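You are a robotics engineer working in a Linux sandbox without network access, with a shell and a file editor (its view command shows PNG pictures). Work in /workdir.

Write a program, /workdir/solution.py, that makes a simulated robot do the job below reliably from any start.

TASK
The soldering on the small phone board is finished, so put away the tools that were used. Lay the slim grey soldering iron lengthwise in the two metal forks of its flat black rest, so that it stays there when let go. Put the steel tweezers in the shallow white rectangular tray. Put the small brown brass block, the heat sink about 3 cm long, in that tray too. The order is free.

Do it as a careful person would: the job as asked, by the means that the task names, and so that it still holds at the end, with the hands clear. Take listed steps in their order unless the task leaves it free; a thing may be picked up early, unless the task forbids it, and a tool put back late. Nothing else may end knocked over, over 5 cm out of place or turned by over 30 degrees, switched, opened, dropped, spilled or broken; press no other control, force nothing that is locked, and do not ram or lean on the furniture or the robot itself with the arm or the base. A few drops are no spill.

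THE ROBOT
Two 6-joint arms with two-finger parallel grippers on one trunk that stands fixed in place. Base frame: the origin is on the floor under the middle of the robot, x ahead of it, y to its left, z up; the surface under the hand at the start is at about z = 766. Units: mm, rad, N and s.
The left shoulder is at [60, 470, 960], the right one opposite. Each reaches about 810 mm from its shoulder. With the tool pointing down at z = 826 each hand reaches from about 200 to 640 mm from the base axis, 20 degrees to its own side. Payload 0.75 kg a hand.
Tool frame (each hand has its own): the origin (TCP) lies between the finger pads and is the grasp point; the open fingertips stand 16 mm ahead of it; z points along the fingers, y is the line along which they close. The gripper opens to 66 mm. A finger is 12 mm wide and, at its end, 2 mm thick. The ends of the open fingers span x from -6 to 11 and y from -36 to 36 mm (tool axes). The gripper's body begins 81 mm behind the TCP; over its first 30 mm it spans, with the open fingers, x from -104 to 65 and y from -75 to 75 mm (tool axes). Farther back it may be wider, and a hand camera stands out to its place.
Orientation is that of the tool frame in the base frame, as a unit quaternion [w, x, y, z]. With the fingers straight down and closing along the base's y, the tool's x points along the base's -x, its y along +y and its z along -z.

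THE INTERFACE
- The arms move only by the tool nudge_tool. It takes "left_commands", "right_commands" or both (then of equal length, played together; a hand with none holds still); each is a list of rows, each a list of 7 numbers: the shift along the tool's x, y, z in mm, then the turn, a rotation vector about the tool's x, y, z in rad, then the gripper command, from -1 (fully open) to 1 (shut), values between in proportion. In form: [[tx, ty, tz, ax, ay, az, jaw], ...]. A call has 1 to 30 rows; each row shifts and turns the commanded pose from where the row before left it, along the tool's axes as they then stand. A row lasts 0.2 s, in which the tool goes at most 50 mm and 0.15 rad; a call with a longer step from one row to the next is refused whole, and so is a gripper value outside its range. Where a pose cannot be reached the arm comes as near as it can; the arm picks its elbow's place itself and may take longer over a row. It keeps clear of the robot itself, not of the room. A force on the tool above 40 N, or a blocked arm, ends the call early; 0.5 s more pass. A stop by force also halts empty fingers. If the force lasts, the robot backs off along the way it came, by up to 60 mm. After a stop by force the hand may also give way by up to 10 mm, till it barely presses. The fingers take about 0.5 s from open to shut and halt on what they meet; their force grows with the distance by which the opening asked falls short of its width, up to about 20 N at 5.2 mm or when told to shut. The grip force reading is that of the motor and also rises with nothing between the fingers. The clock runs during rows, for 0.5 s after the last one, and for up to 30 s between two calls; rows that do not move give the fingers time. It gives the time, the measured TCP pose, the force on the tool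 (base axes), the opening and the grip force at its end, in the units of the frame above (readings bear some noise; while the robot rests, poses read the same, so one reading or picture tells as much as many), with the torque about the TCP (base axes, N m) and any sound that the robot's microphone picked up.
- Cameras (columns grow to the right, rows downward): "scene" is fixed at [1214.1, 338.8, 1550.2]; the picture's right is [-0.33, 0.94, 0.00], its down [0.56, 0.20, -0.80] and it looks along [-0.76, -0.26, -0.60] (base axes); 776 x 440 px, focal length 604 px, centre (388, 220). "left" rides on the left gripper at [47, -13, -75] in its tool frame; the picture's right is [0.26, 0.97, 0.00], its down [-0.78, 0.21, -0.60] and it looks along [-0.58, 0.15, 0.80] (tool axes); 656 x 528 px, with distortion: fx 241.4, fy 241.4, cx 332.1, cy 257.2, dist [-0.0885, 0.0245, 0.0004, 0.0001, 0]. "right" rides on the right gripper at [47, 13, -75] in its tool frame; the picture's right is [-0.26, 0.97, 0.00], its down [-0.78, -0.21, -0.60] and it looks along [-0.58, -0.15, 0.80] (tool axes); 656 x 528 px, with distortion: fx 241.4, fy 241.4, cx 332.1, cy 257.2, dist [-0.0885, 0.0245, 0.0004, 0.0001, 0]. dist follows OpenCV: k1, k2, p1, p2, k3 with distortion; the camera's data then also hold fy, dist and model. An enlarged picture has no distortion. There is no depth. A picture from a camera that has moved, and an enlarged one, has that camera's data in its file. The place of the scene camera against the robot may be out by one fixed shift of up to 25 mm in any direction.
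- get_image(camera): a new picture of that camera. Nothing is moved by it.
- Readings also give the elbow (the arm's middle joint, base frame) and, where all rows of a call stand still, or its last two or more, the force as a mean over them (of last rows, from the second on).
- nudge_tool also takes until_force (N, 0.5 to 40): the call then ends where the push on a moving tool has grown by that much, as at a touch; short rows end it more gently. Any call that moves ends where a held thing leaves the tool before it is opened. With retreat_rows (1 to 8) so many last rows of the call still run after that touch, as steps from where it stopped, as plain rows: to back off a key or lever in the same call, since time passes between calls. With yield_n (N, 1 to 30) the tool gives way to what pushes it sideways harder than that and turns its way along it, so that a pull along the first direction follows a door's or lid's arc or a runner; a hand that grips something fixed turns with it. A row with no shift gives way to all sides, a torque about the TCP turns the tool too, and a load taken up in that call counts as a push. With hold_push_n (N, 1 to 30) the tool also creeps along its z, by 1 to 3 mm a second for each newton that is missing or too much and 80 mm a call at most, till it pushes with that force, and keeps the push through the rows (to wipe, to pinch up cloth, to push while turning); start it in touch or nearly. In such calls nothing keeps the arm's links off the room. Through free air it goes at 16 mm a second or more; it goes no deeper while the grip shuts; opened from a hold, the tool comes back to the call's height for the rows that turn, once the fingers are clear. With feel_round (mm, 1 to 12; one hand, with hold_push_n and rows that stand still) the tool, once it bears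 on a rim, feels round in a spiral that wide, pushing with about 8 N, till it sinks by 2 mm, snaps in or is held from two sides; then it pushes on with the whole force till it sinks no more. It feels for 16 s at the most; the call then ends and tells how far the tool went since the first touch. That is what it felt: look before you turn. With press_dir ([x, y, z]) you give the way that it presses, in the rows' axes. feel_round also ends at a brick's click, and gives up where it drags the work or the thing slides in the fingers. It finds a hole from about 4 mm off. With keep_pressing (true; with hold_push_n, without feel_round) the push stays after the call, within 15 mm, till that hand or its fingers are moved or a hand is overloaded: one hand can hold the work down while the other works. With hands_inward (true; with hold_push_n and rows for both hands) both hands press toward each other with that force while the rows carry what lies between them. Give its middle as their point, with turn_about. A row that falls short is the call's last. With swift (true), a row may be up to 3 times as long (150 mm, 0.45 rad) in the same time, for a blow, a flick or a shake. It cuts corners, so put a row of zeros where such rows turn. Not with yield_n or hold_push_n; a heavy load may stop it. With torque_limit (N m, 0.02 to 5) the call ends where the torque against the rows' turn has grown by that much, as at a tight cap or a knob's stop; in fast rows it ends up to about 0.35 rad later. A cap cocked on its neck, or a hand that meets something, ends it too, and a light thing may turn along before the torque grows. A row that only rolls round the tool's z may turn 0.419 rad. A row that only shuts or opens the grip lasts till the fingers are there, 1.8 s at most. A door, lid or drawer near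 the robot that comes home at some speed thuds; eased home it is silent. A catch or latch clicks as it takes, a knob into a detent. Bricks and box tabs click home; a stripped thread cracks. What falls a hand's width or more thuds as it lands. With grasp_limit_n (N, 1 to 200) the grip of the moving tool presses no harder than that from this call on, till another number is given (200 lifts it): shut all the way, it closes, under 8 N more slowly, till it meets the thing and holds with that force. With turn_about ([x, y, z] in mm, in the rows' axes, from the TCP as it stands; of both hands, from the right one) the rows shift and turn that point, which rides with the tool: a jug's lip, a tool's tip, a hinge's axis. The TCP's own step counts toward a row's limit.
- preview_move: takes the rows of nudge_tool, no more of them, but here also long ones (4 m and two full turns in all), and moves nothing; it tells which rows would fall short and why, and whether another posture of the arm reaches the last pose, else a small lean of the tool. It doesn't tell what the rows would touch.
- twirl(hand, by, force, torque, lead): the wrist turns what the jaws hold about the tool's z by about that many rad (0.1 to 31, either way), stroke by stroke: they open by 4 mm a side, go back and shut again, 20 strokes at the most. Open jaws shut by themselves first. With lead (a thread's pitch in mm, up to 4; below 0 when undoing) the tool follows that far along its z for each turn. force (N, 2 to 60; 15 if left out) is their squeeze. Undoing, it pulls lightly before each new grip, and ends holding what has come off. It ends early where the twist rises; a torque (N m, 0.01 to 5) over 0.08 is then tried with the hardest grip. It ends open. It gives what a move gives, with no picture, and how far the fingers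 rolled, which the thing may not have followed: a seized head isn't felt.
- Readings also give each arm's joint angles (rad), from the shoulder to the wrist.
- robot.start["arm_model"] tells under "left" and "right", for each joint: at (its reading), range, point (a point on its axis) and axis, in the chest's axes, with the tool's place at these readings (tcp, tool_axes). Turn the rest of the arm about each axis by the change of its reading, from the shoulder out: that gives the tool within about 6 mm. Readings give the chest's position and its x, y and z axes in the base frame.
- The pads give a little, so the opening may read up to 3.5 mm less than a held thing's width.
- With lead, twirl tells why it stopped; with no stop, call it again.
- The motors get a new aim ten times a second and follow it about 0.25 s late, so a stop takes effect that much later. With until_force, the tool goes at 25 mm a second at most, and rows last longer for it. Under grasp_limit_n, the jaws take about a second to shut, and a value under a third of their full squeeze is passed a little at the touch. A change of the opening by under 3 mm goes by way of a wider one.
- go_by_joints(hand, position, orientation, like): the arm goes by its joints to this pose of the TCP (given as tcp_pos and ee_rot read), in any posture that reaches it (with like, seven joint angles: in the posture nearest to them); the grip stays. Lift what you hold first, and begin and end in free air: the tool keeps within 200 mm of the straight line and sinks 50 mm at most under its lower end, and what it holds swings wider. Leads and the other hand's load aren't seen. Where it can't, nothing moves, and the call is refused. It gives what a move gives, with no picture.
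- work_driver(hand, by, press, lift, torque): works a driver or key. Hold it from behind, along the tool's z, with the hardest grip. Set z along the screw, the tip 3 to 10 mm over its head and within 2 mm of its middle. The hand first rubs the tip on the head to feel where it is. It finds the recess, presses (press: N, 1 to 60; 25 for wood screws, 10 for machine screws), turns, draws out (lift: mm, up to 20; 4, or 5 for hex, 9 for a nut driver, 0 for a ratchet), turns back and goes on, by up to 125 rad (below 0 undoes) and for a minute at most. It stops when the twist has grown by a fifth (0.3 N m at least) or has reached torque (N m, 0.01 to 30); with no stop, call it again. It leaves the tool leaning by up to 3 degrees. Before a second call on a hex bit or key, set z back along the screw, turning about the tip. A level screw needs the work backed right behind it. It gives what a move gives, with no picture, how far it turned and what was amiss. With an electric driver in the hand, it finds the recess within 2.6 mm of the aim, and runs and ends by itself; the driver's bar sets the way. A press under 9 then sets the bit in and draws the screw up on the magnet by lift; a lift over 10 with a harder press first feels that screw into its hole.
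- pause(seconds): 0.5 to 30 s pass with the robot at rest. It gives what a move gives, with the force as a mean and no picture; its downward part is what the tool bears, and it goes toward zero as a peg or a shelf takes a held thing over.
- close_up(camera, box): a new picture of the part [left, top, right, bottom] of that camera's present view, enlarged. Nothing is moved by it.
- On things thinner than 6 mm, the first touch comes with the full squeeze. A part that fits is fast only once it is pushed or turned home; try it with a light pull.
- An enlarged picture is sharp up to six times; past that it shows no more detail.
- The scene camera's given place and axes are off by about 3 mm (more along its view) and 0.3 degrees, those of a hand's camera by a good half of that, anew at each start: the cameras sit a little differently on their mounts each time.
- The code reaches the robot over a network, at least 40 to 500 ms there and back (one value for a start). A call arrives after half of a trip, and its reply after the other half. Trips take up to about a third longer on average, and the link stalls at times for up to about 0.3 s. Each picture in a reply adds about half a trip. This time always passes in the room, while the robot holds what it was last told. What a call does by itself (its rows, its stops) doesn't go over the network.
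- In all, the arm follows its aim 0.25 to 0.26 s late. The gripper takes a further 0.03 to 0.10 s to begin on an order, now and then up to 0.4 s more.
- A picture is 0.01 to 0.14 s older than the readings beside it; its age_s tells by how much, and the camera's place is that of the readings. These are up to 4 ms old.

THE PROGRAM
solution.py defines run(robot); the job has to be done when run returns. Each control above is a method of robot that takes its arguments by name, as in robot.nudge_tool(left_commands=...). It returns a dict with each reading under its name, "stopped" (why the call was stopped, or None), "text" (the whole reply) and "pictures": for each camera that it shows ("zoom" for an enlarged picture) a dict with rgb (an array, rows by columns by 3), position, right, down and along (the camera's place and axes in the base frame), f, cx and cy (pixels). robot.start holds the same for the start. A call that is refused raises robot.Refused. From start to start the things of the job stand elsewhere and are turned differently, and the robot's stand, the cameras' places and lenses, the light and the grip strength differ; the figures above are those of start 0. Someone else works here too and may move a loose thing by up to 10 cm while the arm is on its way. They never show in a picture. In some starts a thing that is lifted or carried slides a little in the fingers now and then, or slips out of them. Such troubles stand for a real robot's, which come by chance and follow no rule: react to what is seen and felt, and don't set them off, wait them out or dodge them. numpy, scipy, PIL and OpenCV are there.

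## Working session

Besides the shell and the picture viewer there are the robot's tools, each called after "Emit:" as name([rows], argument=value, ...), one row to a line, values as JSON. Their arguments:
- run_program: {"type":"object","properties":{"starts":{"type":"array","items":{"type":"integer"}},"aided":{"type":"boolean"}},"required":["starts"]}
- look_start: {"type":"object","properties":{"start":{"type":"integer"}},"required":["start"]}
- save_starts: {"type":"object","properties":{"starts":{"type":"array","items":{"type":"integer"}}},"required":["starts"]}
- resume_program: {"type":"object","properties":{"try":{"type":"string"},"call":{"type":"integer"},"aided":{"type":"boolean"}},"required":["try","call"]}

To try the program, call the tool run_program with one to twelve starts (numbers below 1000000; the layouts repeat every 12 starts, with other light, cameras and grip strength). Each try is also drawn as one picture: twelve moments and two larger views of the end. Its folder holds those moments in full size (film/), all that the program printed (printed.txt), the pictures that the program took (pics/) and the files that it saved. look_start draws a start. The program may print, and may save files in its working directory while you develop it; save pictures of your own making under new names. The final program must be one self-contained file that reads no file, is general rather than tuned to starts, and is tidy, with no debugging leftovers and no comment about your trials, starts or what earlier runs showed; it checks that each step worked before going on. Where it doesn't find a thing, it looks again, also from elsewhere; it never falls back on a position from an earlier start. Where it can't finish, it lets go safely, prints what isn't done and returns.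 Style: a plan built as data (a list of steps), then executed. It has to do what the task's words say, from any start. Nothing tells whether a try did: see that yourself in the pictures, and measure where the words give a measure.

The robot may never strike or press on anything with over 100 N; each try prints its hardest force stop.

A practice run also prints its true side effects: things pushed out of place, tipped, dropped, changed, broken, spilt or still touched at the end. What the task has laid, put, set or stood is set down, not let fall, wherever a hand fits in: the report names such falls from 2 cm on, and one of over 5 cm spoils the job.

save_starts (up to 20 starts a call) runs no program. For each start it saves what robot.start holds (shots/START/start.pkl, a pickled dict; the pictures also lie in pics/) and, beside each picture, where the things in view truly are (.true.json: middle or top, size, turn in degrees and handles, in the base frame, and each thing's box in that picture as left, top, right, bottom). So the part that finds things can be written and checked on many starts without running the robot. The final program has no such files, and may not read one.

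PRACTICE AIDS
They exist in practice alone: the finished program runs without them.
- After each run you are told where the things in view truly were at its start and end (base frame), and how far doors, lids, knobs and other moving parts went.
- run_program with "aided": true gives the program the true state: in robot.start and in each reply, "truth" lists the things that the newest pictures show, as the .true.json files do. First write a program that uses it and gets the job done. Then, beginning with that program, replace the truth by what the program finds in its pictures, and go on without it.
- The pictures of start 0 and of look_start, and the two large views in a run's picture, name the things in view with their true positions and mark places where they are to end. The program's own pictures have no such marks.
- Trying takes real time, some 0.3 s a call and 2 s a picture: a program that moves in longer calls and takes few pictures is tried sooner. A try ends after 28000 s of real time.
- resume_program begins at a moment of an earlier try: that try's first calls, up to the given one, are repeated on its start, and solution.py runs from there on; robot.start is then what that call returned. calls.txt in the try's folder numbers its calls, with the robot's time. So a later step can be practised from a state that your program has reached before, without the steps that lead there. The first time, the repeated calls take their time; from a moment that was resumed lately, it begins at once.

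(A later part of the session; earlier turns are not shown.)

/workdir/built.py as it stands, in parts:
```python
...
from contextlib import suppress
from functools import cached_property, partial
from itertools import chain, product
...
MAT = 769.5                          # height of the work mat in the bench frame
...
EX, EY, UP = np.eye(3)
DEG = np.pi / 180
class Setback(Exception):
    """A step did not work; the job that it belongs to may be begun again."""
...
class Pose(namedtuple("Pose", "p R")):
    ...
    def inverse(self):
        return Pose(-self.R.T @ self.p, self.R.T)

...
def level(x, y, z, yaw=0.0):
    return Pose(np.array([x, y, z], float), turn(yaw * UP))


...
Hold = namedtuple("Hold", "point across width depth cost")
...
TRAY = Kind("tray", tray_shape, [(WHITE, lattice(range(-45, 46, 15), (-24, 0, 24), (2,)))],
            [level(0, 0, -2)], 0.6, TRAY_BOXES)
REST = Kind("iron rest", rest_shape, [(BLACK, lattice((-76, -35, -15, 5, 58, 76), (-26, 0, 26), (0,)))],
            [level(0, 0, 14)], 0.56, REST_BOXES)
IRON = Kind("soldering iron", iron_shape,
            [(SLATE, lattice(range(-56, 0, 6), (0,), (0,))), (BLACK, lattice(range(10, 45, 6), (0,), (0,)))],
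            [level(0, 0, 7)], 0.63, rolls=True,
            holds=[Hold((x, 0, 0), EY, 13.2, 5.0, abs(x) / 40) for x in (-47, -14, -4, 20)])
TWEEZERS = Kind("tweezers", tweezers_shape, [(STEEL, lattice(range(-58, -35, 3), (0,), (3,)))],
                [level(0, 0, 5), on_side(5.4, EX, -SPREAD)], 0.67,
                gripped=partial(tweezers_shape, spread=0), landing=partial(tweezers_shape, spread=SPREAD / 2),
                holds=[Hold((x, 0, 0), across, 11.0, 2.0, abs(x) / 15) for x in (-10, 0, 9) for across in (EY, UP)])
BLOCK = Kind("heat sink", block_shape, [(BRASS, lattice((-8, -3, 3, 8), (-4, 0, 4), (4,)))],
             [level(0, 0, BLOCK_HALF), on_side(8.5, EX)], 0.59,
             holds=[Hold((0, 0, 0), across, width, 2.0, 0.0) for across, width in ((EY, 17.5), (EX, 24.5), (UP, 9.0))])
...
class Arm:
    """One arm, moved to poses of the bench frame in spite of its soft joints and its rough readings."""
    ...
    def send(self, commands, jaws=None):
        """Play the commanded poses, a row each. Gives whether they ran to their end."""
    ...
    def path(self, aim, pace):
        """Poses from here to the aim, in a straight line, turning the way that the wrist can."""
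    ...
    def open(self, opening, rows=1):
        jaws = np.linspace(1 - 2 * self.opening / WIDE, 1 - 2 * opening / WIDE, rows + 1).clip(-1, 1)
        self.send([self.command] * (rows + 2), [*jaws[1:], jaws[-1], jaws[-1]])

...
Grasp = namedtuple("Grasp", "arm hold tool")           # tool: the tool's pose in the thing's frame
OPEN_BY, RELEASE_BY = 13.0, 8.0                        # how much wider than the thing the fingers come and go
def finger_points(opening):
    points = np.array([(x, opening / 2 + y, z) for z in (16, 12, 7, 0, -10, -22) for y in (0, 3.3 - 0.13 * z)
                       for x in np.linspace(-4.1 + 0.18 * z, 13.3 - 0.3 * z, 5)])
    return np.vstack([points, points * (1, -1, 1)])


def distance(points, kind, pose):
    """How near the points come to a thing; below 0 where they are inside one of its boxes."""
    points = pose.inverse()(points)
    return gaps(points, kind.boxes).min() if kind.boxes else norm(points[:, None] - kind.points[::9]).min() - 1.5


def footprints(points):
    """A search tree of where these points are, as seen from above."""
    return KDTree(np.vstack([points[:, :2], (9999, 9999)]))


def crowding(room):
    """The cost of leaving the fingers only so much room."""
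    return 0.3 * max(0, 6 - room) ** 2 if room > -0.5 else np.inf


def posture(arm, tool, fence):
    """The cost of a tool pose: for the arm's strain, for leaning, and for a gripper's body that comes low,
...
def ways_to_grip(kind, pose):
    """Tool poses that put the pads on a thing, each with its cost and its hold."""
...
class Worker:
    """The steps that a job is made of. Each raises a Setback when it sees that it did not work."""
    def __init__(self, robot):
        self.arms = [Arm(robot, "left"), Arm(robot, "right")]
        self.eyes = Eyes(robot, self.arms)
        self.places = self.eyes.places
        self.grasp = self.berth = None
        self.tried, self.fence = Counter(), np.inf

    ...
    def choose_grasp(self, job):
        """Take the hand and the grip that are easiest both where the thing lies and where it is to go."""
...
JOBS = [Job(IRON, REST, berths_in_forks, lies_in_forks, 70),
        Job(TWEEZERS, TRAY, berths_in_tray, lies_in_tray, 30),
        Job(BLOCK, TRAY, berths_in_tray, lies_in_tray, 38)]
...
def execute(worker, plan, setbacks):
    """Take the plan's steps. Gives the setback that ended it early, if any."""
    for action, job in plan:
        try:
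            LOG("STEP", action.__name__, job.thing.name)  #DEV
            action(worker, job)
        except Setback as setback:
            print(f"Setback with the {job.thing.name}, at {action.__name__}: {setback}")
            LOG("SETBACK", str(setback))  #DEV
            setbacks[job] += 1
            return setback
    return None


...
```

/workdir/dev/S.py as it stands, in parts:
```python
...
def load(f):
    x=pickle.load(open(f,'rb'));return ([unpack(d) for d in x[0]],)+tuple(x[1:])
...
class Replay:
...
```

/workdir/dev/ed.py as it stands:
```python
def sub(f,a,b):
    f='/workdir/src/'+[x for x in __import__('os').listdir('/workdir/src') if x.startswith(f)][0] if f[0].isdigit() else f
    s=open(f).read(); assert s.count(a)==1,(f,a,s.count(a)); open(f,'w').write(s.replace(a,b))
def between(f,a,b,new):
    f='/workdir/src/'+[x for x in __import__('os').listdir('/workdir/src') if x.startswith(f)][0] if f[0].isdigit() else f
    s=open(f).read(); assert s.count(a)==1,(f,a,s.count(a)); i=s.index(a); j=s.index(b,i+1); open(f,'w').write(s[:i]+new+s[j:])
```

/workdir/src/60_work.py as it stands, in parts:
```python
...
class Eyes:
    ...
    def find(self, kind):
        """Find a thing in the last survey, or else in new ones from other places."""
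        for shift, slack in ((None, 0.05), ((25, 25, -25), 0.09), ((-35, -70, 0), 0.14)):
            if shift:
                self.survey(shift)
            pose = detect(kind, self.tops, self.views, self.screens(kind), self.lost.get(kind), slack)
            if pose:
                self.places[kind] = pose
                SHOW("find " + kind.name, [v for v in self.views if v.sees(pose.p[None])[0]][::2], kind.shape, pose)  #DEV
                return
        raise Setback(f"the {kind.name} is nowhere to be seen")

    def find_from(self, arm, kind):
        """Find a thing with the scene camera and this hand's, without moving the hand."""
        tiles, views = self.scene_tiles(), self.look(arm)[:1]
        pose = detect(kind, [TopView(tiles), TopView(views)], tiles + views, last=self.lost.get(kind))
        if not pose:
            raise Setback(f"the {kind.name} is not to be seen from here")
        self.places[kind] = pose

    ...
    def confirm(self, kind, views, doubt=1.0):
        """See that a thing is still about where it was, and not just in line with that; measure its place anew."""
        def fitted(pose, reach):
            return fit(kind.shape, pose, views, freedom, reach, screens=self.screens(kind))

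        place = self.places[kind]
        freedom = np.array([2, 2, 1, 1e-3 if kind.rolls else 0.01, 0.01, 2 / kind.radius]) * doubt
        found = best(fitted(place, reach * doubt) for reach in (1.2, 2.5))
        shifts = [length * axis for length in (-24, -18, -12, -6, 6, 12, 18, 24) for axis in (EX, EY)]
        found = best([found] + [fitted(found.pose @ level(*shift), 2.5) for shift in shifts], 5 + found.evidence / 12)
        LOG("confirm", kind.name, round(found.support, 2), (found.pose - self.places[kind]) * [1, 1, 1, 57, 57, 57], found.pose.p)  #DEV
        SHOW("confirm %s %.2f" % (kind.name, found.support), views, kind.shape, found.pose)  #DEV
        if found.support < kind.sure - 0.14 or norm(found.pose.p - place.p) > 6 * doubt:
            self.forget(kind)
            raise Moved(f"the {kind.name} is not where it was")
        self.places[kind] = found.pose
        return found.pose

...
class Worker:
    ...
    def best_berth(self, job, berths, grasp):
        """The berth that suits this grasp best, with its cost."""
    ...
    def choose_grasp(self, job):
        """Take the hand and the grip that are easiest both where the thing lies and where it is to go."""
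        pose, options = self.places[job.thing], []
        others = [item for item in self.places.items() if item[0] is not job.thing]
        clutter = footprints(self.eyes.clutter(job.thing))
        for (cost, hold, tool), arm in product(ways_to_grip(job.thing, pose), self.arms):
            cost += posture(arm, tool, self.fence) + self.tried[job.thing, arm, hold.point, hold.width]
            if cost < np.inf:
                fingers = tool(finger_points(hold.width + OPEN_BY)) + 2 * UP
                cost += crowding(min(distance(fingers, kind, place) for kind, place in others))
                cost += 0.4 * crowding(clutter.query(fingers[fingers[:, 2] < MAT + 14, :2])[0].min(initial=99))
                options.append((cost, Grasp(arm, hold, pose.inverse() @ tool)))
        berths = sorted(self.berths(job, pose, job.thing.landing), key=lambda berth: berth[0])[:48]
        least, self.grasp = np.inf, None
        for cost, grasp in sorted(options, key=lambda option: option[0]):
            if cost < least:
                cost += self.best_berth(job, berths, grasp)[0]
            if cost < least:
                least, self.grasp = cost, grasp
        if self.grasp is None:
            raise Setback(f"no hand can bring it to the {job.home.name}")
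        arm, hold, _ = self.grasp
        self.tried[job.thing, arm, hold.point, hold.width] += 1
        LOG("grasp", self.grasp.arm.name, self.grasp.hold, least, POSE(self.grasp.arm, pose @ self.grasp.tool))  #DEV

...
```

View /workdir/view/a.png

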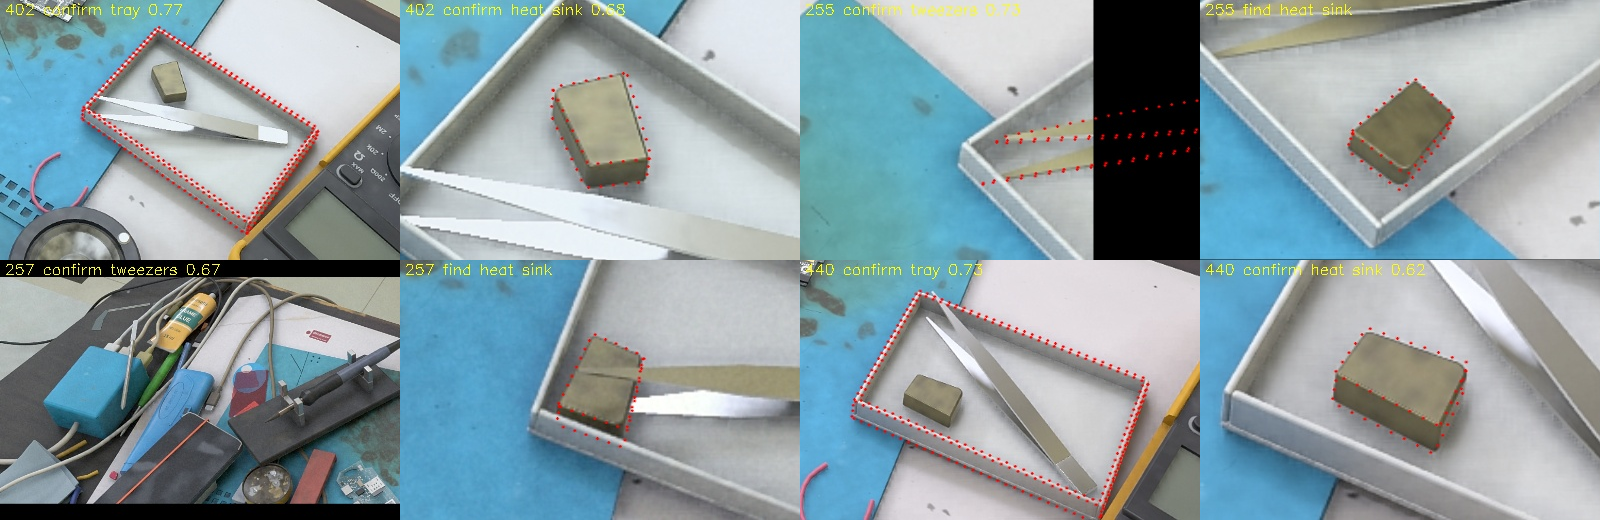

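```bash
cd /workdir && cp -r src dev/src_v4 && cat dev/ed.py && cd dev && cat > e50.py <<'E'
from ed import *
sub('55','''def distance(points, kind, pose):''','''def finger_sweep(opening):
    """Points of the space that the fingers pass through as they shut."""
    return np.vstack([finger_points(width) for width in np.arange(opening, 0, -2)])


def distance(points, kind, pose):''')
sub('30','''holds=[Hold((x, 0, 0), across, 11.0, 2.0, abs(x) / 15) for x in (-10, 0, 9) for across in (EY, UP)])''',
'''holds=[Hold((x, 0, 0), across, 11.0, 2.0, abs(x) / 15 + 2 * (abs(x) > 10))
                       for x in (-45, -26, -10, 0, 9, 22, 38) for across in (EY, UP)])''')
between('60','''        pose, options = self.places[job.thing], []''','''        if self.grasp is None:''','''        pose, options = self.places[job.thing], []
        others = [(kind, place) for kind, place in self.places.items()
                  if kind is not job.thing and distance(pose(job.thing.points), kind, place) < 50]
        clutter = footprints(self.eyes.clutter(job.thing))
        for cost, hold, tool in ways_to_grip(job.thing, pose):
            sweep, fingers = (tool(part(hold.width + OPEN_BY)) + 2 * UP for part in (finger_sweep, finger_points))
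            cost += crowding(min((distance(sweep, *other) for other in others), default=99))
            cost += 0.4 * crowding(clutter.query(fingers[fingers[:, 2] < MAT + 14, :2])[0].min(initial=99))
            options += [(cost + posture(arm, tool, self.fence) + self.tried[job.thing, arm, hold.point, hold.width],
                         Grasp(arm, hold, pose.inverse() @ tool)) for arm in self.arms]
        berths = sorted(self.berths(job, pose, job.thing.landing), key=lambda berth: berth[0])[:48]
        least, self.grasp = np.inf, None
        for cost, grasp in sorted(options, key=lambda option: option[0]):
            if berths and cost + berths[0][0] < least:
                cost += self.best_berth(job, berths, grasp)[0]
                if cost < least:
                    least, self.grasp = cost, grasp
''')
sub('60','''        if not pose:
            raise Setback(f"the {kind.name} is not to be seen from here")''','''        if not pose or pose(kind.points)[:, 2].min() > MAT + kind.stances[0](kind.points)[:, 2].min() + 8:
            raise Setback(f"from here, no {kind.name} to be seen on the bench")''')
sub('60','f"the {kind.name} is nowhere to be seen"','f"no {kind.name} to be seen anywhere"')
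sub('60','f"the {kind.name} is not where it was"','f"the {kind.name} has been moved"')
E
python3 e50.py; grep -n "has been moved" ../src/60_work.py; sed -n '/def choose_grasp/,/def approach/p' ../src/60_work.py; sed -n '/def clutter/,/def look/p' ../src/60_work.py; cat S.py
```

```text
def sub(f,a,b):
    f='/workdir/src/'+[x for x in __import__('os').listdir('/workdir/src') if x.startswith(f)][0] if f[0].isdigit() else f
    s=open(f).read(); assert s.count(a)==1,(f,a,s.count(a)); open(f,'w').write(s.replace(a,b))
def between(f,a,b,new):
    f='/workdir/src/'+[x for x in __import__('os').listdir('/workdir/src') if x.startswith(f)][0] if f[0].isdigit() else f
    s=open(f).read(); assert s.count(a)==1,(f,a,s.count(a)); i=s.index(a); j=s.index(b,i+1); open(f,'w').write(s[:i]+new+s[j:])
188:            raise Moved(f"the {kind.name} has been moved")
    def choose_grasp(self, job):
        """Take the hand and the grip that are easiest both where the thing lies and where it is to go."""
        pose, options = self.places[job.thing], []
        others = [(kind, place) for kind, place in self.places.items()
                  if kind is not job.thing and distance(pose(job.thing.points), kind, place) < 50]
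        clutter = footprints(self.eyes.clutter(job.thing))
        for cost, hold, tool in ways_to_grip(job.thing, pose):
            sweep, fingers = (tool(part(hold.width + OPEN_BY)) + 2 * UP for part in (finger_sweep, finger_points))
            cost += crowding(min((distance(sweep, *other) for other in others), default=99))
            cost += 0.4 * crowding(clutter.query(fingers[fingers[:, 2] < MAT + 14, :2])[0].min(initial=99))
            options += [(cost + posture(arm, tool, self.fence) + self.tried[job.thing, arm, hold.point, hold.width],
                         Grasp(arm, hold, pose.inverse() @ tool)) for arm in self.arms]
        berths = sorted(self.berths(job, pose, job.thing.landing), key=lambda berth: berth[0])[:48]
        least, self.grasp = np.inf, None
        for cost, grasp in sorted(options, key=lambda option: option[0]):
            if berths and cost + berths[0][0] < least:
                cost += self.best_berth(job, berths, grasp)[0]
                if cost < least:
                    least, self.grasp = cost, grasp
        if self.grasp is None:
            raise Setback(f"no hand can bring it to the {job.home.name}")
        arm, hold, _ = self.grasp
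        self.tried[job.thing, arm, hold.point, hold.width] += 1
        LOG("grasp", self.grasp.arm.name, self.grasp.hold, least, POSE(self.grasp.arm, pose @ self.grasp.tool))  #DEV

    def approach(self, job):
    def clutter(self, kind):
        """Points near a thing where the survey shows neither it nor bare ground; none if the ground is motley."""
        pose, side = self.places[kind], np.arange(-40.0, 41)
        grid = (pose.p * (1, 1, 0) + lattice(side, side, (MAT + 1,))).reshape(len(side), -1, 3)
        bare = np.zeros(grid.shape[:2])
        for view in self.views:
            rgb, seen = view.sample(view.rgb, grid)
            if seen.mean() > 0.5:
                tones = tone(rgb / view.white)
                bare += seen * (Paint(np.median(tones[seen], 0), (1.2, 0.45, 0.25)).likeness(tones) - 0.35)
        apart = (abs(pose.inverse()(grid)) > abs(kind.points).max(0) + 3).any(-1)
        return grid[(bare < 0) & apart & ((bare < 0).mean() < 0.35)]

    def look(self, arm, *kinds):
import glob,pickle,json,time,sys,os
exec(compile(''.join(open(f).read() for f in sorted(glob.glob('/workdir/src/*.py'))),'/workdir/built.py','exec'))
open('/workdir/built.py','w').write(''.join(open(f).read() for f in sorted(glob.glob('/workdir/src/*.py'))))
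np.set_printoptions(suppress=True,precision=2,linewidth=190)
def save(n,im): cv2.imwrite(f'/workdir/view/{n}.png',im[...,::-1] if im.ndim==3 else im)
def qm(q):
    from scipy.spatial.transform import Rotation as Rot
    return Rot.from_quat([q[1],q[2],q[3],q[0]]).as_matrix()
def grid(ims,cols):
    H=max(i.shape[0] for i in ims);W=max(i.shape[1] for i in ims);M=np.zeros(((len(ims)+cols-1)//cols*H,cols*W,3),np.uint8)
    for k,i in enumerate(ims): M[k//cols*H:k//cols*H+i.shape[0],k%cols*W:k%cols*W+i.shape[1]]=i
    return M
def truth(s):
    seen={}
    for c in ['scene','left','right']:
        for t in json.load(open(f'/workdir/shots/{s}/pics/000_{c}.true.json'))['things']:
            seen.setdefault((t['name'],'top' in t),t)
    return seen
def overlay(view,items,size=520,pad=8,gamma=.7):
    U=[view.project(p(s*sh(p.inverse()(view.pose.p)/s)[0])) for sh,p,s in items]
    lo=np.vstack(U).min(0)-pad;hi=np.vstack(U).max(0)+pad
    lo=np.maximum(lo,0);hi=np.minimum(hi,view.rgb.shape[1::-1])
    if (hi-lo).min()<5: return np.zeros((5,5,3),np.uint8)
    k=size/(hi-lo).max();M=np.array([[k,0,-k*lo[0]],[0,k,-k*lo[1]]])
    im=cv2.warpAffine((255*(view.rgb/255.)**gamma).astype(np.uint8),M,tuple(((hi-lo)*k).astype(int)),flags=cv2.INTER_CUBIC)
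    for u,c in zip(U,((255,0,0),(0,255,0),(255,0,255),(255,255,0))):
        for a in (u-lo)*k: cv2.circle(im,tuple((a.clip(-1e4,1e4)*4).round().astype(int).tolist()),3,c,-1,cv2.LINE_AA,2)
    return im
def LOG(*a,quiet=0):
    def c(x):
        if isinstance(x, Pose): return f"{x.p}@{bearing(x.R[:,0])/DEG:.1f},{x.R[2,:2]/DEG}"
        if isinstance(x, (list, tuple)): return '(' + ' '.join(map(c, x)) + ')'
        if isinstance(x, (float, np.floating)): return f"{x:.3f}".rstrip('0')
        return str(x)
    print(*map(c,a))
def unpack(d):
    v=View.__new__(View);v.__dict__.update(d);v.rgb=cv2.imdecode(d['rgb'],-1);v.clear=cv2.imdecode(d['clear'],-1);v.pose=Pose(*d['pose']);return v
def load(f):
    x=pickle.load(open(f,'rb'));return ([unpack(d) for d in x[0]],)+tuple(x[1:])
def SHOW(*a): pass
def SAVE(*a): pass
def POSE(arm, t):
    r = arm.reading(t)
    return f"{t.p} yaw {bearing(t.R[:,1])/DEG-90:.0f} z {t.R[:,2]} span {norm(arm.wrist(r)-arm.shoulder):.0f} q {arm.joints(r)[0]}"
class Replay:
    class Refused(Exception): pass
    def __init__(s,d):
        s.rec=pickle.load(open(d+'/rec.pkl','rb'))
        for _,_,r in s.rec:
            for p in r['pictures'].values(): p['rgb']=cv2.imdecode(p['rgb'],-1)
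        s.start=s.rec[0][2]; s.i=1; s.truth={}
        for _,_,r in s.rec:
            for t in r.get('truth') or []: s.truth.setdefault((t['name'],'top' in t),t)
    def nudge_tool(s,**k):
        if s.i<len(s.rec) and s.rec[s.i][0]=='nudge_tool' and list(k)[0] in s.rec[s.i][1]: s.i+=1
        return s.rec[s.i-1][2]
    def pic(s,n):
        while s.rec[s.i][0]!=n: s.i+=1
        s.i+=1; return s.rec[s.i-1][2]
    def get_image(s,**k): return s.pic('get_image')
    def close_up(s,**k): return s.pic('close_up')
NAMES={'soldering iron':'soldering iron','iron rest':'iron rest','tweezers':'steel tweezers','tray':'parts tray','heat sink':'brass heat sink'}
shut_tweezers_shape=TWEEZERS.gripped
```

```bash
cd /workdir/dev && python3 - <<'E'
from ed import *
sub('60','f"the {kind.name} has been moved"','f"no {kind.name} in the place last seen"')
E
cd /workdir && cat > dev/t50.py <<'E'
import sys; sys.path.insert(0,'dev')
exec(open('dev/S.py').read())
_L=LOG
def LOG(*a,**k):
    if a[0]=='grasp': _L(*a)
r=Replay(sys.argv[1]); w=Worker(r)
for a in w.arms: a.move=(lambda a: lambda tool,*x,**k: a.send([a.command]))(a)
views,nt=load(sorted(glob.glob(sys.argv[1]+'/survey*.pkl'))[0])
w.eyes.views=views
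import re
txt=open(sys.argv[1]+'/log.txt').read()
for k in (TRAY,REST,IRON,TWEEZERS,BLOCK):
    m=re.findall(r'detect '+k.name+r' [\d.]+ \[(.*?)\]@(.*?),',txt.split('STEP choose_grasp')[0])[-1]
    w.places[k]=level(*map(float,m[0].split()),float(m[1])*DEG)
for a in w.arms:
    m=re.findall(r'survey '+a.name+r' \[.*?\] \(\[(.*?)\]',txt.split('STEP choose_grasp')[0])[-1]
    a.offset=np.array(m.split(),float)/[1,1,1,57,57,57]
w.fence=w.places[TRAY].p[1]+120
for job in JOBS:
    t=time.time(); w.choose_grasp(job); print(time.time()-t)
if len(sys.argv)>2:
    w.places[TWEEZERS]=level(444.83,142.02,774.6,-93.6*DEG); w.choose_grasp(JOBS[1])
    rng=np.random.default_rng(0); n=0
    while n<14:
        p=w.places[TRAY]@level(rng.uniform(-110,110),rng.uniform(-70,70),7,rng.uniform(-.7,.7)+(np.pi if w.places[TRAY].R[1,0]>0 else 0))
        d=distance(p(TWEEZERS.points),TRAY,w.places[TRAY])
        if not 0<d<4 or p.p[1]>w.places[TRAY].p[1]+10: continue
        n+=1; w.places[TWEEZERS]=p; w.tried.clear(); _L(w.places[TRAY].inverse()@p,d)
        try: w.choose_grasp(JOBS[1])
        except Setback as e: print(e)
E
OMP_NUM_THREADS=1 python3 dev/t50.py runs/016_start90 x 2>&1 | cut -c1-160
```

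```text
grasp right ((-47 0 0) [0. 1. 0.] 13.2 5. 1.175) 2.658 [381.52 -96.97 787.51] yaw 67 z [ 0.  0. -1.] span 493 q [ 0.86  0.9   1.24  0.    1.   -0.31]
8.191192626953125
grasp left ((0 0 0) [0. 1. 0.] 11. 2. 0.) 6.435 [437.44 123.79 788.63] yaw -97 z [ 0.01  0.09 -1.  ] span 523 q [-0.77  0.99  1.06  0.08  1.14  0.9 ]
16.05959939956665
grasp left ((0 0 0) [1. 0. 0.] 24.5 2. 0.) 27.654 [653.54 110.02 789.18] yaw -49 z [ 0.37 -0.44 -0.82] span 586 q [-0.48  1.33  0.51 -0.32  0.75  0.55]
1.4117939472198486
grasp left ((22 0 0) [0. 1. 0.] 11. 2. 3.467) 9.297 [443.29 117.57 789.28] yaw -94 z [-0.01 -0.09 -1.  ] span 511 q [-0.72  0.95  1.14 -0.08  1.    0.96]
[-36.05 -48.96   7.  ]@176.0,[0. 0.] 0.071
grasp left ((38 0 0) [0. 1. 0.] 11. 2. 4.533) 17.179 [538.3  131.37 788.9 ] yaw 86 z [-0.01 -0.17 -0.98] span 569 q [-0.56  1.18  0.7  -0.17  1.19 -2.01]
[-53.65 -59.83   7.  ]@141.3,[0. 0.] 3.938
grasp left ((38 0 0) [0. 1. 0.] 11. 2. 4.533) 19.355 [525.41 113.5  788.93] yaw -129 z [ 0.  0. -1.] span 587 q [-0.65  1.27  0.5   0.    1.37  1.59]
[-76.5 -42.1   7. ]@174.6,[0. 0.] 0.173
grasp left ((0 0 0) [0. 1. 0.] 11. 2. 0.) 12.979 [534.31 129.82 788.71] yaw 85 z [-0.02 -0.26 -0.97] span 560 q [-0.54  1.14  0.78 -0.26  1.11 -1.91]
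[-108.64   30.96    7.  ]@-165.8,[0. 0.] 1.792
grasp left ((0 0 0) [0. 1. 0.] 11. 2. 0.) 7.356 [460.95  89.66 790.16] yaw -76 z [ 0.04 -0.17 -0.98] span 524 q [-0.72  1.    1.05 -0.12  0.95  0.66]
[3.53 2.37 7.  ]@-148.8,[0. 0.] 0.009
grasp left ((0 0 0) [0. 1. 0.] 11. 2. 0.) 5.789 [491.08 200.08 788.93] yaw -59 z [ 0.  0. -1.] span 509 q [-0.56  0.95  1.14  0.    1.05  0.47]
[-72.    45.31   7.  ]@-165.5,[0. 0.] 3.404
grasp left ((9 0 0) [0. 1. 0.] 11. 2. 0.6) 7.255 [449.15 116.5  789.61] yaw -75 z [ 0.02 -0.08 -1.  ] span 512 q [-0.72  0.96  1.13 -0.06  0.99  0.63]
[-26.4  -68.18   7.  ]@-153.7,[0. 0.] 0.662
grasp left ((-10 0 0) [0. 1. 0.] 11. 2. 0.667) 10.65 [555.44 181.98 790.58] yaw -64 z [ 0.11 -0.23 -0.97] span 531 q [-0.47  1.03  1.   -0.2   0.91  0.75]
[-106.33  -46.9     7.  ]@-176.8,[0. 0.] 2.417
grasp left ((-10 0 0) [0. 1. 0.] 11. 2. 0.667) 14.159 [537.5  110.93 788.39] yaw -267 z [ 0.02 -0.34 -0.94] span 556 q [-0.55  1.14  0.82 -0.34  1.01 -2.02]
[-73.65  42.24   7.  ]@-169.1,[0. 0.] 0.85
grasp left ((9 0 0) [0. 1. 0.] 11. 2. 0.6) 6.55 [451.52 114.69 789.61] yaw -79 z [ 0.02 -0.09 -1.  ] span 516 q [-0.72  0.97  1.11 -0.06  1.    0.7 ]
[-26.58  55.92   7.  ]@-168.3,[0. 0.] 0.538
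grasp left ((-10 0 0) [0. 1. 0.] 11. 2. 0.667) 9.287 [434.36 179.32 788.93] yaw -78 z [ 0.  0. -1.] span 475 q [-0.66  0.85  1.34 -0.    0.95  0.71]
[-23.51  59.34   7.  ]@-165.5,[0. 0.] 0.956
grasp left ((-10 0 0) [0. 1. 0.] 11. 2. 0.667) 7.058 [430.64 182.32 788.93] yaw -76 z [ 0.  0. -1.] span 470 q [-0.66  0.83  1.37 -0.    0.94  0.66]
[-33.4   47.13   7.  ]@177.6,[0. 0.] 0.681
grasp left ((38 0 0) [0. 1. 0.] 11. 2. 4.533) 15.45 [442.67 123.59 788.98] yaw -92 z [ 0.    0.09 -1.  ] span 528 q [-0.76  1.01  1.02  0.07  1.17  0.82]
[-72.16  48.11   7.  ]@175.9,[0. 0.] 2.714
grasp left ((0 0 0) [0. 1. 0.] 11. 2. 0.) 6.258 [443.22 123.88 788.93] yaw -94 z [ 0.  0. -1.] span 517 q [-0.73  0.97  1.1   0.    1.07  0.91]
[-108.92   36.65    7.  ]@-169.8,[0. 0.] 3.765
grasp left ((-10 0 0) [0. 1. 0.] 11. 2. 0.667) 6.944 [453.61  98.1  789.61] yaw -80 z [ 0.02 -0.09 -1.  ] span 528 q [-0.74  1.01  1.02 -0.06  1.04  0.69]
```

```bash
cd /workdir/dev && python3 - <<'E'
from ed import *
sub('10','from functools import cached_property, partial','from functools import cached_property, lru_cache, partial')
sub('55','def finger_sweep(opening):','@lru_cache\ndef finger_sweep(opening):')
E
cd /workdir; python3 --version; cat src/20_view.py; cat dev/build.py
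```

```text
Python 3.13.15
# ---------------------------------------------------------------- pictures

class View:
    """A picture with its camera's model and pose."""

    def __init__(self, picture):
        self.develop(picture)
        u, _, v = np.linalg.svd(np.array([picture["right"], picture["down"], picture["along"]], float).T)
        self.pose = Pose(np.array(picture["position"], float), u @ v)
        pixels = cv2.blur(self.rgb, (3, 3))[::3, ::3].reshape(-1, 3) + 1.0
        low, high = pixels.min(1), pixels.max(1)
        greys = np.vstack([pixels[(low > 30) & (low > 0.72 * high) & (high < 235)], np.ones(3)])
        self.white = np.percentile(low, 98) * np.median(greys / greys.mean(1, keepdims=True), 0)

    def develop(self, picture):
        self.rgb = np.ascontiguousarray(picture["rgb"], np.uint8)
        self.focal = np.array([picture["f"], picture.get("fy", picture["f"])], float)
        self.centre = np.array([picture["cx"], picture["cy"]], float) - 0.5
        self.dist = np.array(picture.get("dist", np.zeros(5)), float)
        self.clear = np.zeros(self.rgb.shape[:2], np.uint8)
        self.clear[3:-3, 3:-3] = 1

    def project(self, points):
        d = (points - self.pose.p) @ self.pose.R
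        depth = np.maximum(d[..., 2], 1e-3)
        x, y = np.clip(d[..., 0] / depth, -9, 9), np.clip(d[..., 1] / depth, -9, 9)
        if self.dist.any():
            k1, k2, p1, p2, k3 = self.dist
            r = np.minimum(x * x + y * y, 9)
            x, y = x * k + 2 * p1 * x * y + p2 * (r + 2 * x * x), y * k + p1 * (r + 2 * y * y) + 2 * p2 * x * y
        return np.stack([x, y], -1) * self.focal + self.centre

    def sample(self, image, points):
        """The image's values at a rows-by-columns array of points, and which of them can be seen."""
        at = self.project(points).astype(np.float32)
        return (cv2.remap(image, at, None, cv2.INTER_LINEAR, borderMode=cv2.BORDER_REPLICATE),
                cv2.remap(self.clear, at, None, cv2.INTER_NEAREST) > 0)

    def sees(self, points):
        return self.sample(self.clear, points[None])[1][0]

    def hide(self, points):
        """Leave out the part of the picture that these points enclose."""
        cv2.fillConvexPoly(self.clear, cv2.convexHull(self.project(points).round().astype(np.int32)), 0)

    def pixel(self, points):
        """About how large a pixel is at these points."""
        return norm(points - self.pose.p) / self.focal[0]

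    @cached_property
    def slopes(self):
        tones = cv2.GaussianBlur(np.log(self.rgb.astype(np.float32) + 25), (0, 0), 0.6)
        return [cv2.Sobel(tones, -1, *order, scale=1 / 8) for order in ((1, 0), (0, 1))]

    def probe(self, points, directions, reach):
        """Look across each edge: how strong the edges within reach are, how far off, and which way that is."""
        across = np.cross(directions, unit(points - self.pose.p))
        usable = norm(across) > 0.3
        across = unit(across)
        reach = np.maximum(reach, 0.8 * self.pixel(points))
        offsets = np.linspace(-3, 3, 25)
        line = points[:, None] + across[:, None] * (reach[:, None] * offsets)[..., None]
        (dx, seen), (dy, _) = (self.sample(slope, line) for slope in self.slopes)
        tx, ty = unit(self.project(points + 0.5 * directions) - self.project(points)).T[:, :, None, None]
        strength = np.maximum(norm(dx * ty - dy * tx) - 1.5 * norm(dx * tx + dy * ty), 0)
        crest = strength / (cv2.dilate(strength, np.ones((1, 9))) + 1e-6)
        answer = strength ** 2 / (strength ** 2 + 0.03 ** 2) * crest ** 6 * np.exp(-offsets ** 2 / 2) * seen
        offset = (answer ** 2 @ offsets) / ((answer ** 2).sum(1) + 1e-9) * reach
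        return answer.max(1), offset, across, usable & seen[:, len(offsets) // 2]


class CloseUp(View):
    """An enlarged part of a view, whose pose and white it shares."""

    pose = property(lambda self: self.whole.pose)

    def __init__(self, picture, whole):
        self.develop(picture)
        self.whole, self.white = whole, whole.white


def overhead(views, step, z):
    """The views of one camera as a white-balanced picture of the plane at height z, and its valid part."""
    grid = bench_grid(step, z)
    picture, valid = np.zeros(grid.shape, np.float32), np.zeros(grid.shape[:2], bool)
    for view in views:
        blur = 0.4 * step * view.focal[0] / norm(view.pose.p - grid.mean((0, 1)))
        part, seen = view.sample(cv2.GaussianBlur(view.rgb, (0, 0), blur), grid)
        picture[seen] = part[seen] / view.white
        valid |= seen
    return picture, valid


def grey(picture):
    return np.log(picture.astype(np.float32) @ np.float32([0.2, 0.45, 0.35]) + 0.1)


Sighting = namedtuple("Sighting", "view marks rays spreads")


class Bench:
    """A map of landmarks: patches of the scene camera's view, whose heights the hand cameras settle."""

    STEP, HALF = 0.5, 14

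    def __init__(self, tiles):
        picture, valid = overhead(tiles, self.STEP, MAT)
        self.blurred = [cv2.GaussianBlur(grey(picture), (0, 0), blur) for blur in (0.7, 1.4, 2.4)]
        inner = cv2.erode(valid.astype(np.uint8), np.ones((41, 41)), borderValue=0)
        corner = cv2.cornerMinEigenVal(self.blurred[1], 17) * inner
        self.cells = np.argwhere((corner == cv2.dilate(corner, np.ones((15, 15)))) & (corner > 8e-6))
        self.marks = bench_grid(self.STEP, MAT)[tuple(self.cells.T)]
        red, green, blue = cv2.split(cv2.GaussianBlur(picture, (0, 0), 2))
        teal = cv2.blur(np.float32((green > 1.1 * red) & (blue > 0.95 * red)), (29, 29))[tuple(self.cells.T)]
        self.relief = np.where(teal > 0.9, 0.2, 60.0)       # the variance of a landmark's height above the mat
        self.unsure = self.relief + 0.5
        self.scene = tiles[0].whole
        self.middle = self.marks.mean(0)

    def match(self, view, reach):
        """Find the landmarks within reach of where the view's pose puts them."""
        span = int(reach / self.STEP)
        side = np.arange(-self.HALF - span, self.HALF + span + 1) * self.STEP
        window = np.stack(np.broadcast_arrays(side[:, None], side, 0), -1)
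        image = cv2.GaussianBlur(grey(view.rgb / view.white), (0, 0), 0.6)
        steep = unit(view.pose.p - self.marks)[:, 2]
        found = []
        for k in np.flatnonzero(view.sees(self.marks) & (steep > 0.42)):
            pixel = view.pixel(self.marks[k])
            i, j = self.cells[k] - self.HALF
            patch = self.blurred[np.searchsorted([0.6, 1.2], pixel)][i:, j:][:2 * self.HALF + 1, :2 * self.HALF + 1]
            fit = cv2.matchTemplate(view.sample(image, self.marks[k] + window)[0], patch, cv2.TM_CCOEFF_NORMED)
            a, b = np.unravel_index(fit.argmax(), fit.shape)
            if fit[a, b] < 0.78 or min(a, b) == 0 or max(a, b) == 2 * span:
                continue
            c = fit[a - 1:a + 2, b - 1:b + 2].astype(float)
            skew = (c[2, 0] + c[0, 2] - c[0, 0] - c[2, 2]) / 4
            bend = np.array([[2 * c[1, 1] - c[0, 1] - c[2, 1], skew], [skew, 2 * c[1, 1] - c[1, 0] - c[1, 2]]])
            if np.linalg.det(bend) <= 1e-7:
                continue
            slack = np.linalg.inv(bend)
            peak = np.clip(slack @ [c[2, 1] - c[0, 1], c[1, 2] - c[1, 0]] / 2, -1, 1)
            spot = self.marks[k] + np.r_[peak + (a - span, b - span), 0] * self.STEP
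            spread = 0.01 * (1.03 - c[1, 1]) * slack + (0.25 * pixel / steep[k]) ** 2 * np.eye(2)
            found.append((k, unit(view.pose.inverse()(spot)), spread))
        return Sighting(view, *map(np.array, zip(*found))) if len(found) >= 12 else None

    def locate(self, view, doubt):
        """Correct the view's pose, which may be out by doubt. Gives the pose's covariance, or None."""
        guess = view.pose
        for reach in (doubt, 7, 4) if doubt > 7 else (7, 4):
            seen = self.match(view, reach)
            if seen and reach > 7:
                core = cv2.solvePnPRansac(
                    self.marks[seen.marks], seen.rays[:, :2] / seen.rays[:, 2:], np.eye(3), None,
                    iterationsCount=5000, reprojectionError=0.014, confidence=0.9999, flags=cv2.SOLVEPNP_AP3P)[3]
                if core is not None and len(core) >= 10:
                    self.adjust([Sighting(view, *(part[core[:, 0]] for part in seen[1:]))], (50, 20, 10, 6))
            if seen:
                covariance, agreeing = self.adjust([seen], (8, 6, 4, 3, 3, 2, 2, 2, 2))
            change = view.pose - guess
            if not seen or norm(change[:3]) > 10 + 1.5 * doubt or norm(change[3:]) > 0.05 + 0.005 * doubt:
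                view.pose = guess
                return None
        if agreeing < max(14, 0.6 * len(seen.marks), 0.08 * view.sees(self.marks).sum()):
            view.pose = guess
            return None
        return covariance

    def settle(self, views):
        """Refine the map and the poses of these located views together."""
        for reach in (12, 5):
            sightings = [seen for seen in (self.match(view, reach) for view in views) if seen]
            self.adjust(sightings, (8, 6, 4, 3, 2, 2, 2, 2), remap=True)

    def adjust(self, sightings, tolerances, remap=False):
        """Robust bundle adjustment of the views' poses, the landmarks' heights and the scene camera's tilt."""
        count = len(self.marks)
        size = count + 2 + 6 * len(sightings)
        for tolerance in tolerances:
            sight = self.marks - self.scene.pose.p
            slide = sight / sight[:, 2:]
            swing = np.stack([np.cross(axis, self.marks - self.middle) for axis in (EX, EY)], -1)
            swing = (swing - slide[:, :, None] * swing[:, 2:])[:, :2]
            blocks, errors = [], []
            for i, (view, k, rays, spread) in enumerate(sightings):
                ray = rays @ view.pose.R.T
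                ray /= ray[:, 2:]
                arm = ray * (self.marks[k, 2:] - view.pose.p[2])
                motion = np.stack([np.broadcast_to(a, arm.shape) for a in np.eye(3)]
                                  + [np.cross(a, arm) for a in np.eye(3)], -1)
                slope = np.concatenate([(ray - slide[k])[:, :2, None], -swing[k],
                                        (motion - ray[:, :, None] * motion[:, 2:])[:, :2]], -1)
                if not remap:
                    spread = spread + self.unsure[k, None, None] * slope[:, :, :1] * slope[:, None, :, 0]
                weights = np.linalg.inv(np.linalg.cholesky(spread))
                error = (weights @ (self.marks[k] - view.pose.p - arm)[:, :2, None])[..., 0]
                trust = 1 / np.sqrt(1 + (norm(error) / tolerance) ** 2)
                columns = np.c_[k, np.tile(count + np.r_[0:2, 2 + 6 * i:8 + 6 * i], (len(k), 1))].repeat(2, 0)
                values = (weights @ slope * trust[:, None, None]).ravel()
                blocks.append(sparse.csr_matrix((values, columns.ravel(), np.arange(2 * len(k) + 1) * 9),
                                                (2 * len(k), size)))
                errors.append((error * trust[:, None]).ravel())
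            system = sparse.vstack(blocks).tocsc()[:, 0 if remap else -6:]
            normal, pull = (system.T @ system).toarray(), system.T @ np.concatenate(errors)
            if remap:
                height = self.marks[:, 2] - MAT
                flatness = 3 / (self.relief + height ** 2)
                normal[np.diag_indices(count + 2)] += np.r_[flatness, 1e5, 1e5]
                pull[:count] -= flatness * height
            step = np.linalg.solve(normal + 1e-6 * np.eye(len(pull)), pull)
            for seen, change in zip(sightings, step[-6 * len(sightings):].reshape(-1, 6)):
                seen.view.pose = seen.view.pose.moved(change)
            if remap:
                self.unsure = 4 / np.diag(normal)[:count]
                tilt = np.r_[step[count:count + 2], 0]
                self.scene.pose = self.scene.pose.swung(self.middle, tilt)
                sight = sight @ turn(tilt).T
                drop = self.marks[:, 2] + step[:count] - self.scene.pose.p[2]
                self.marks = self.scene.pose.p + sight * (drop / sight[:, 2])[:, None]
        return 9 * np.linalg.inv(normal[-6:, -6:]), int((norm(error) < 3).sum())

    def rescale(self, factor):
        """Scale the map about its middle. Gives the function that does the same to a pose."""
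        def scaled(pose):
            return Pose(self.middle + (pose.p - self.middle) * factor, pose.R)

        self.marks = self.middle + (self.marks - self.middle) * factor
        self.scene.pose = scaled(self.scene.pose)
        return scaled


import glob,sys
s=''.join(open(f).read() for f in sorted(glob.glob('/workdir/src/*.py')))
if sys.argv[1:]==['final']: s=''.join(l for l in s.splitlines(True) if not l.rstrip().endswith('#DEV'))
else: s+=open('/workdir/dev/devtail.py').read()
compile(s,'solution.py','exec');open('/workdir/solution.py','w').write(s);print(len(s.splitlines()),'lines')
```

```bash
cd /workdir/dev && python3 - <<'E'
from ed import *
sub('60','''        except Setback as setback:
            print(f"Setback''','''        except (Setback, worker.robot.Refused) as setback:
            print(f"Setback''')
sub('60','''        self.arms = [Arm(robot, "left"), Arm(robot, "right")]''','''        self.robot, self.arms = robot, [Arm(robot, "left"), Arm(robot, "right")]''')
E
cd /workdir; python3 dev/build.py
```

```text
1566 lines
```

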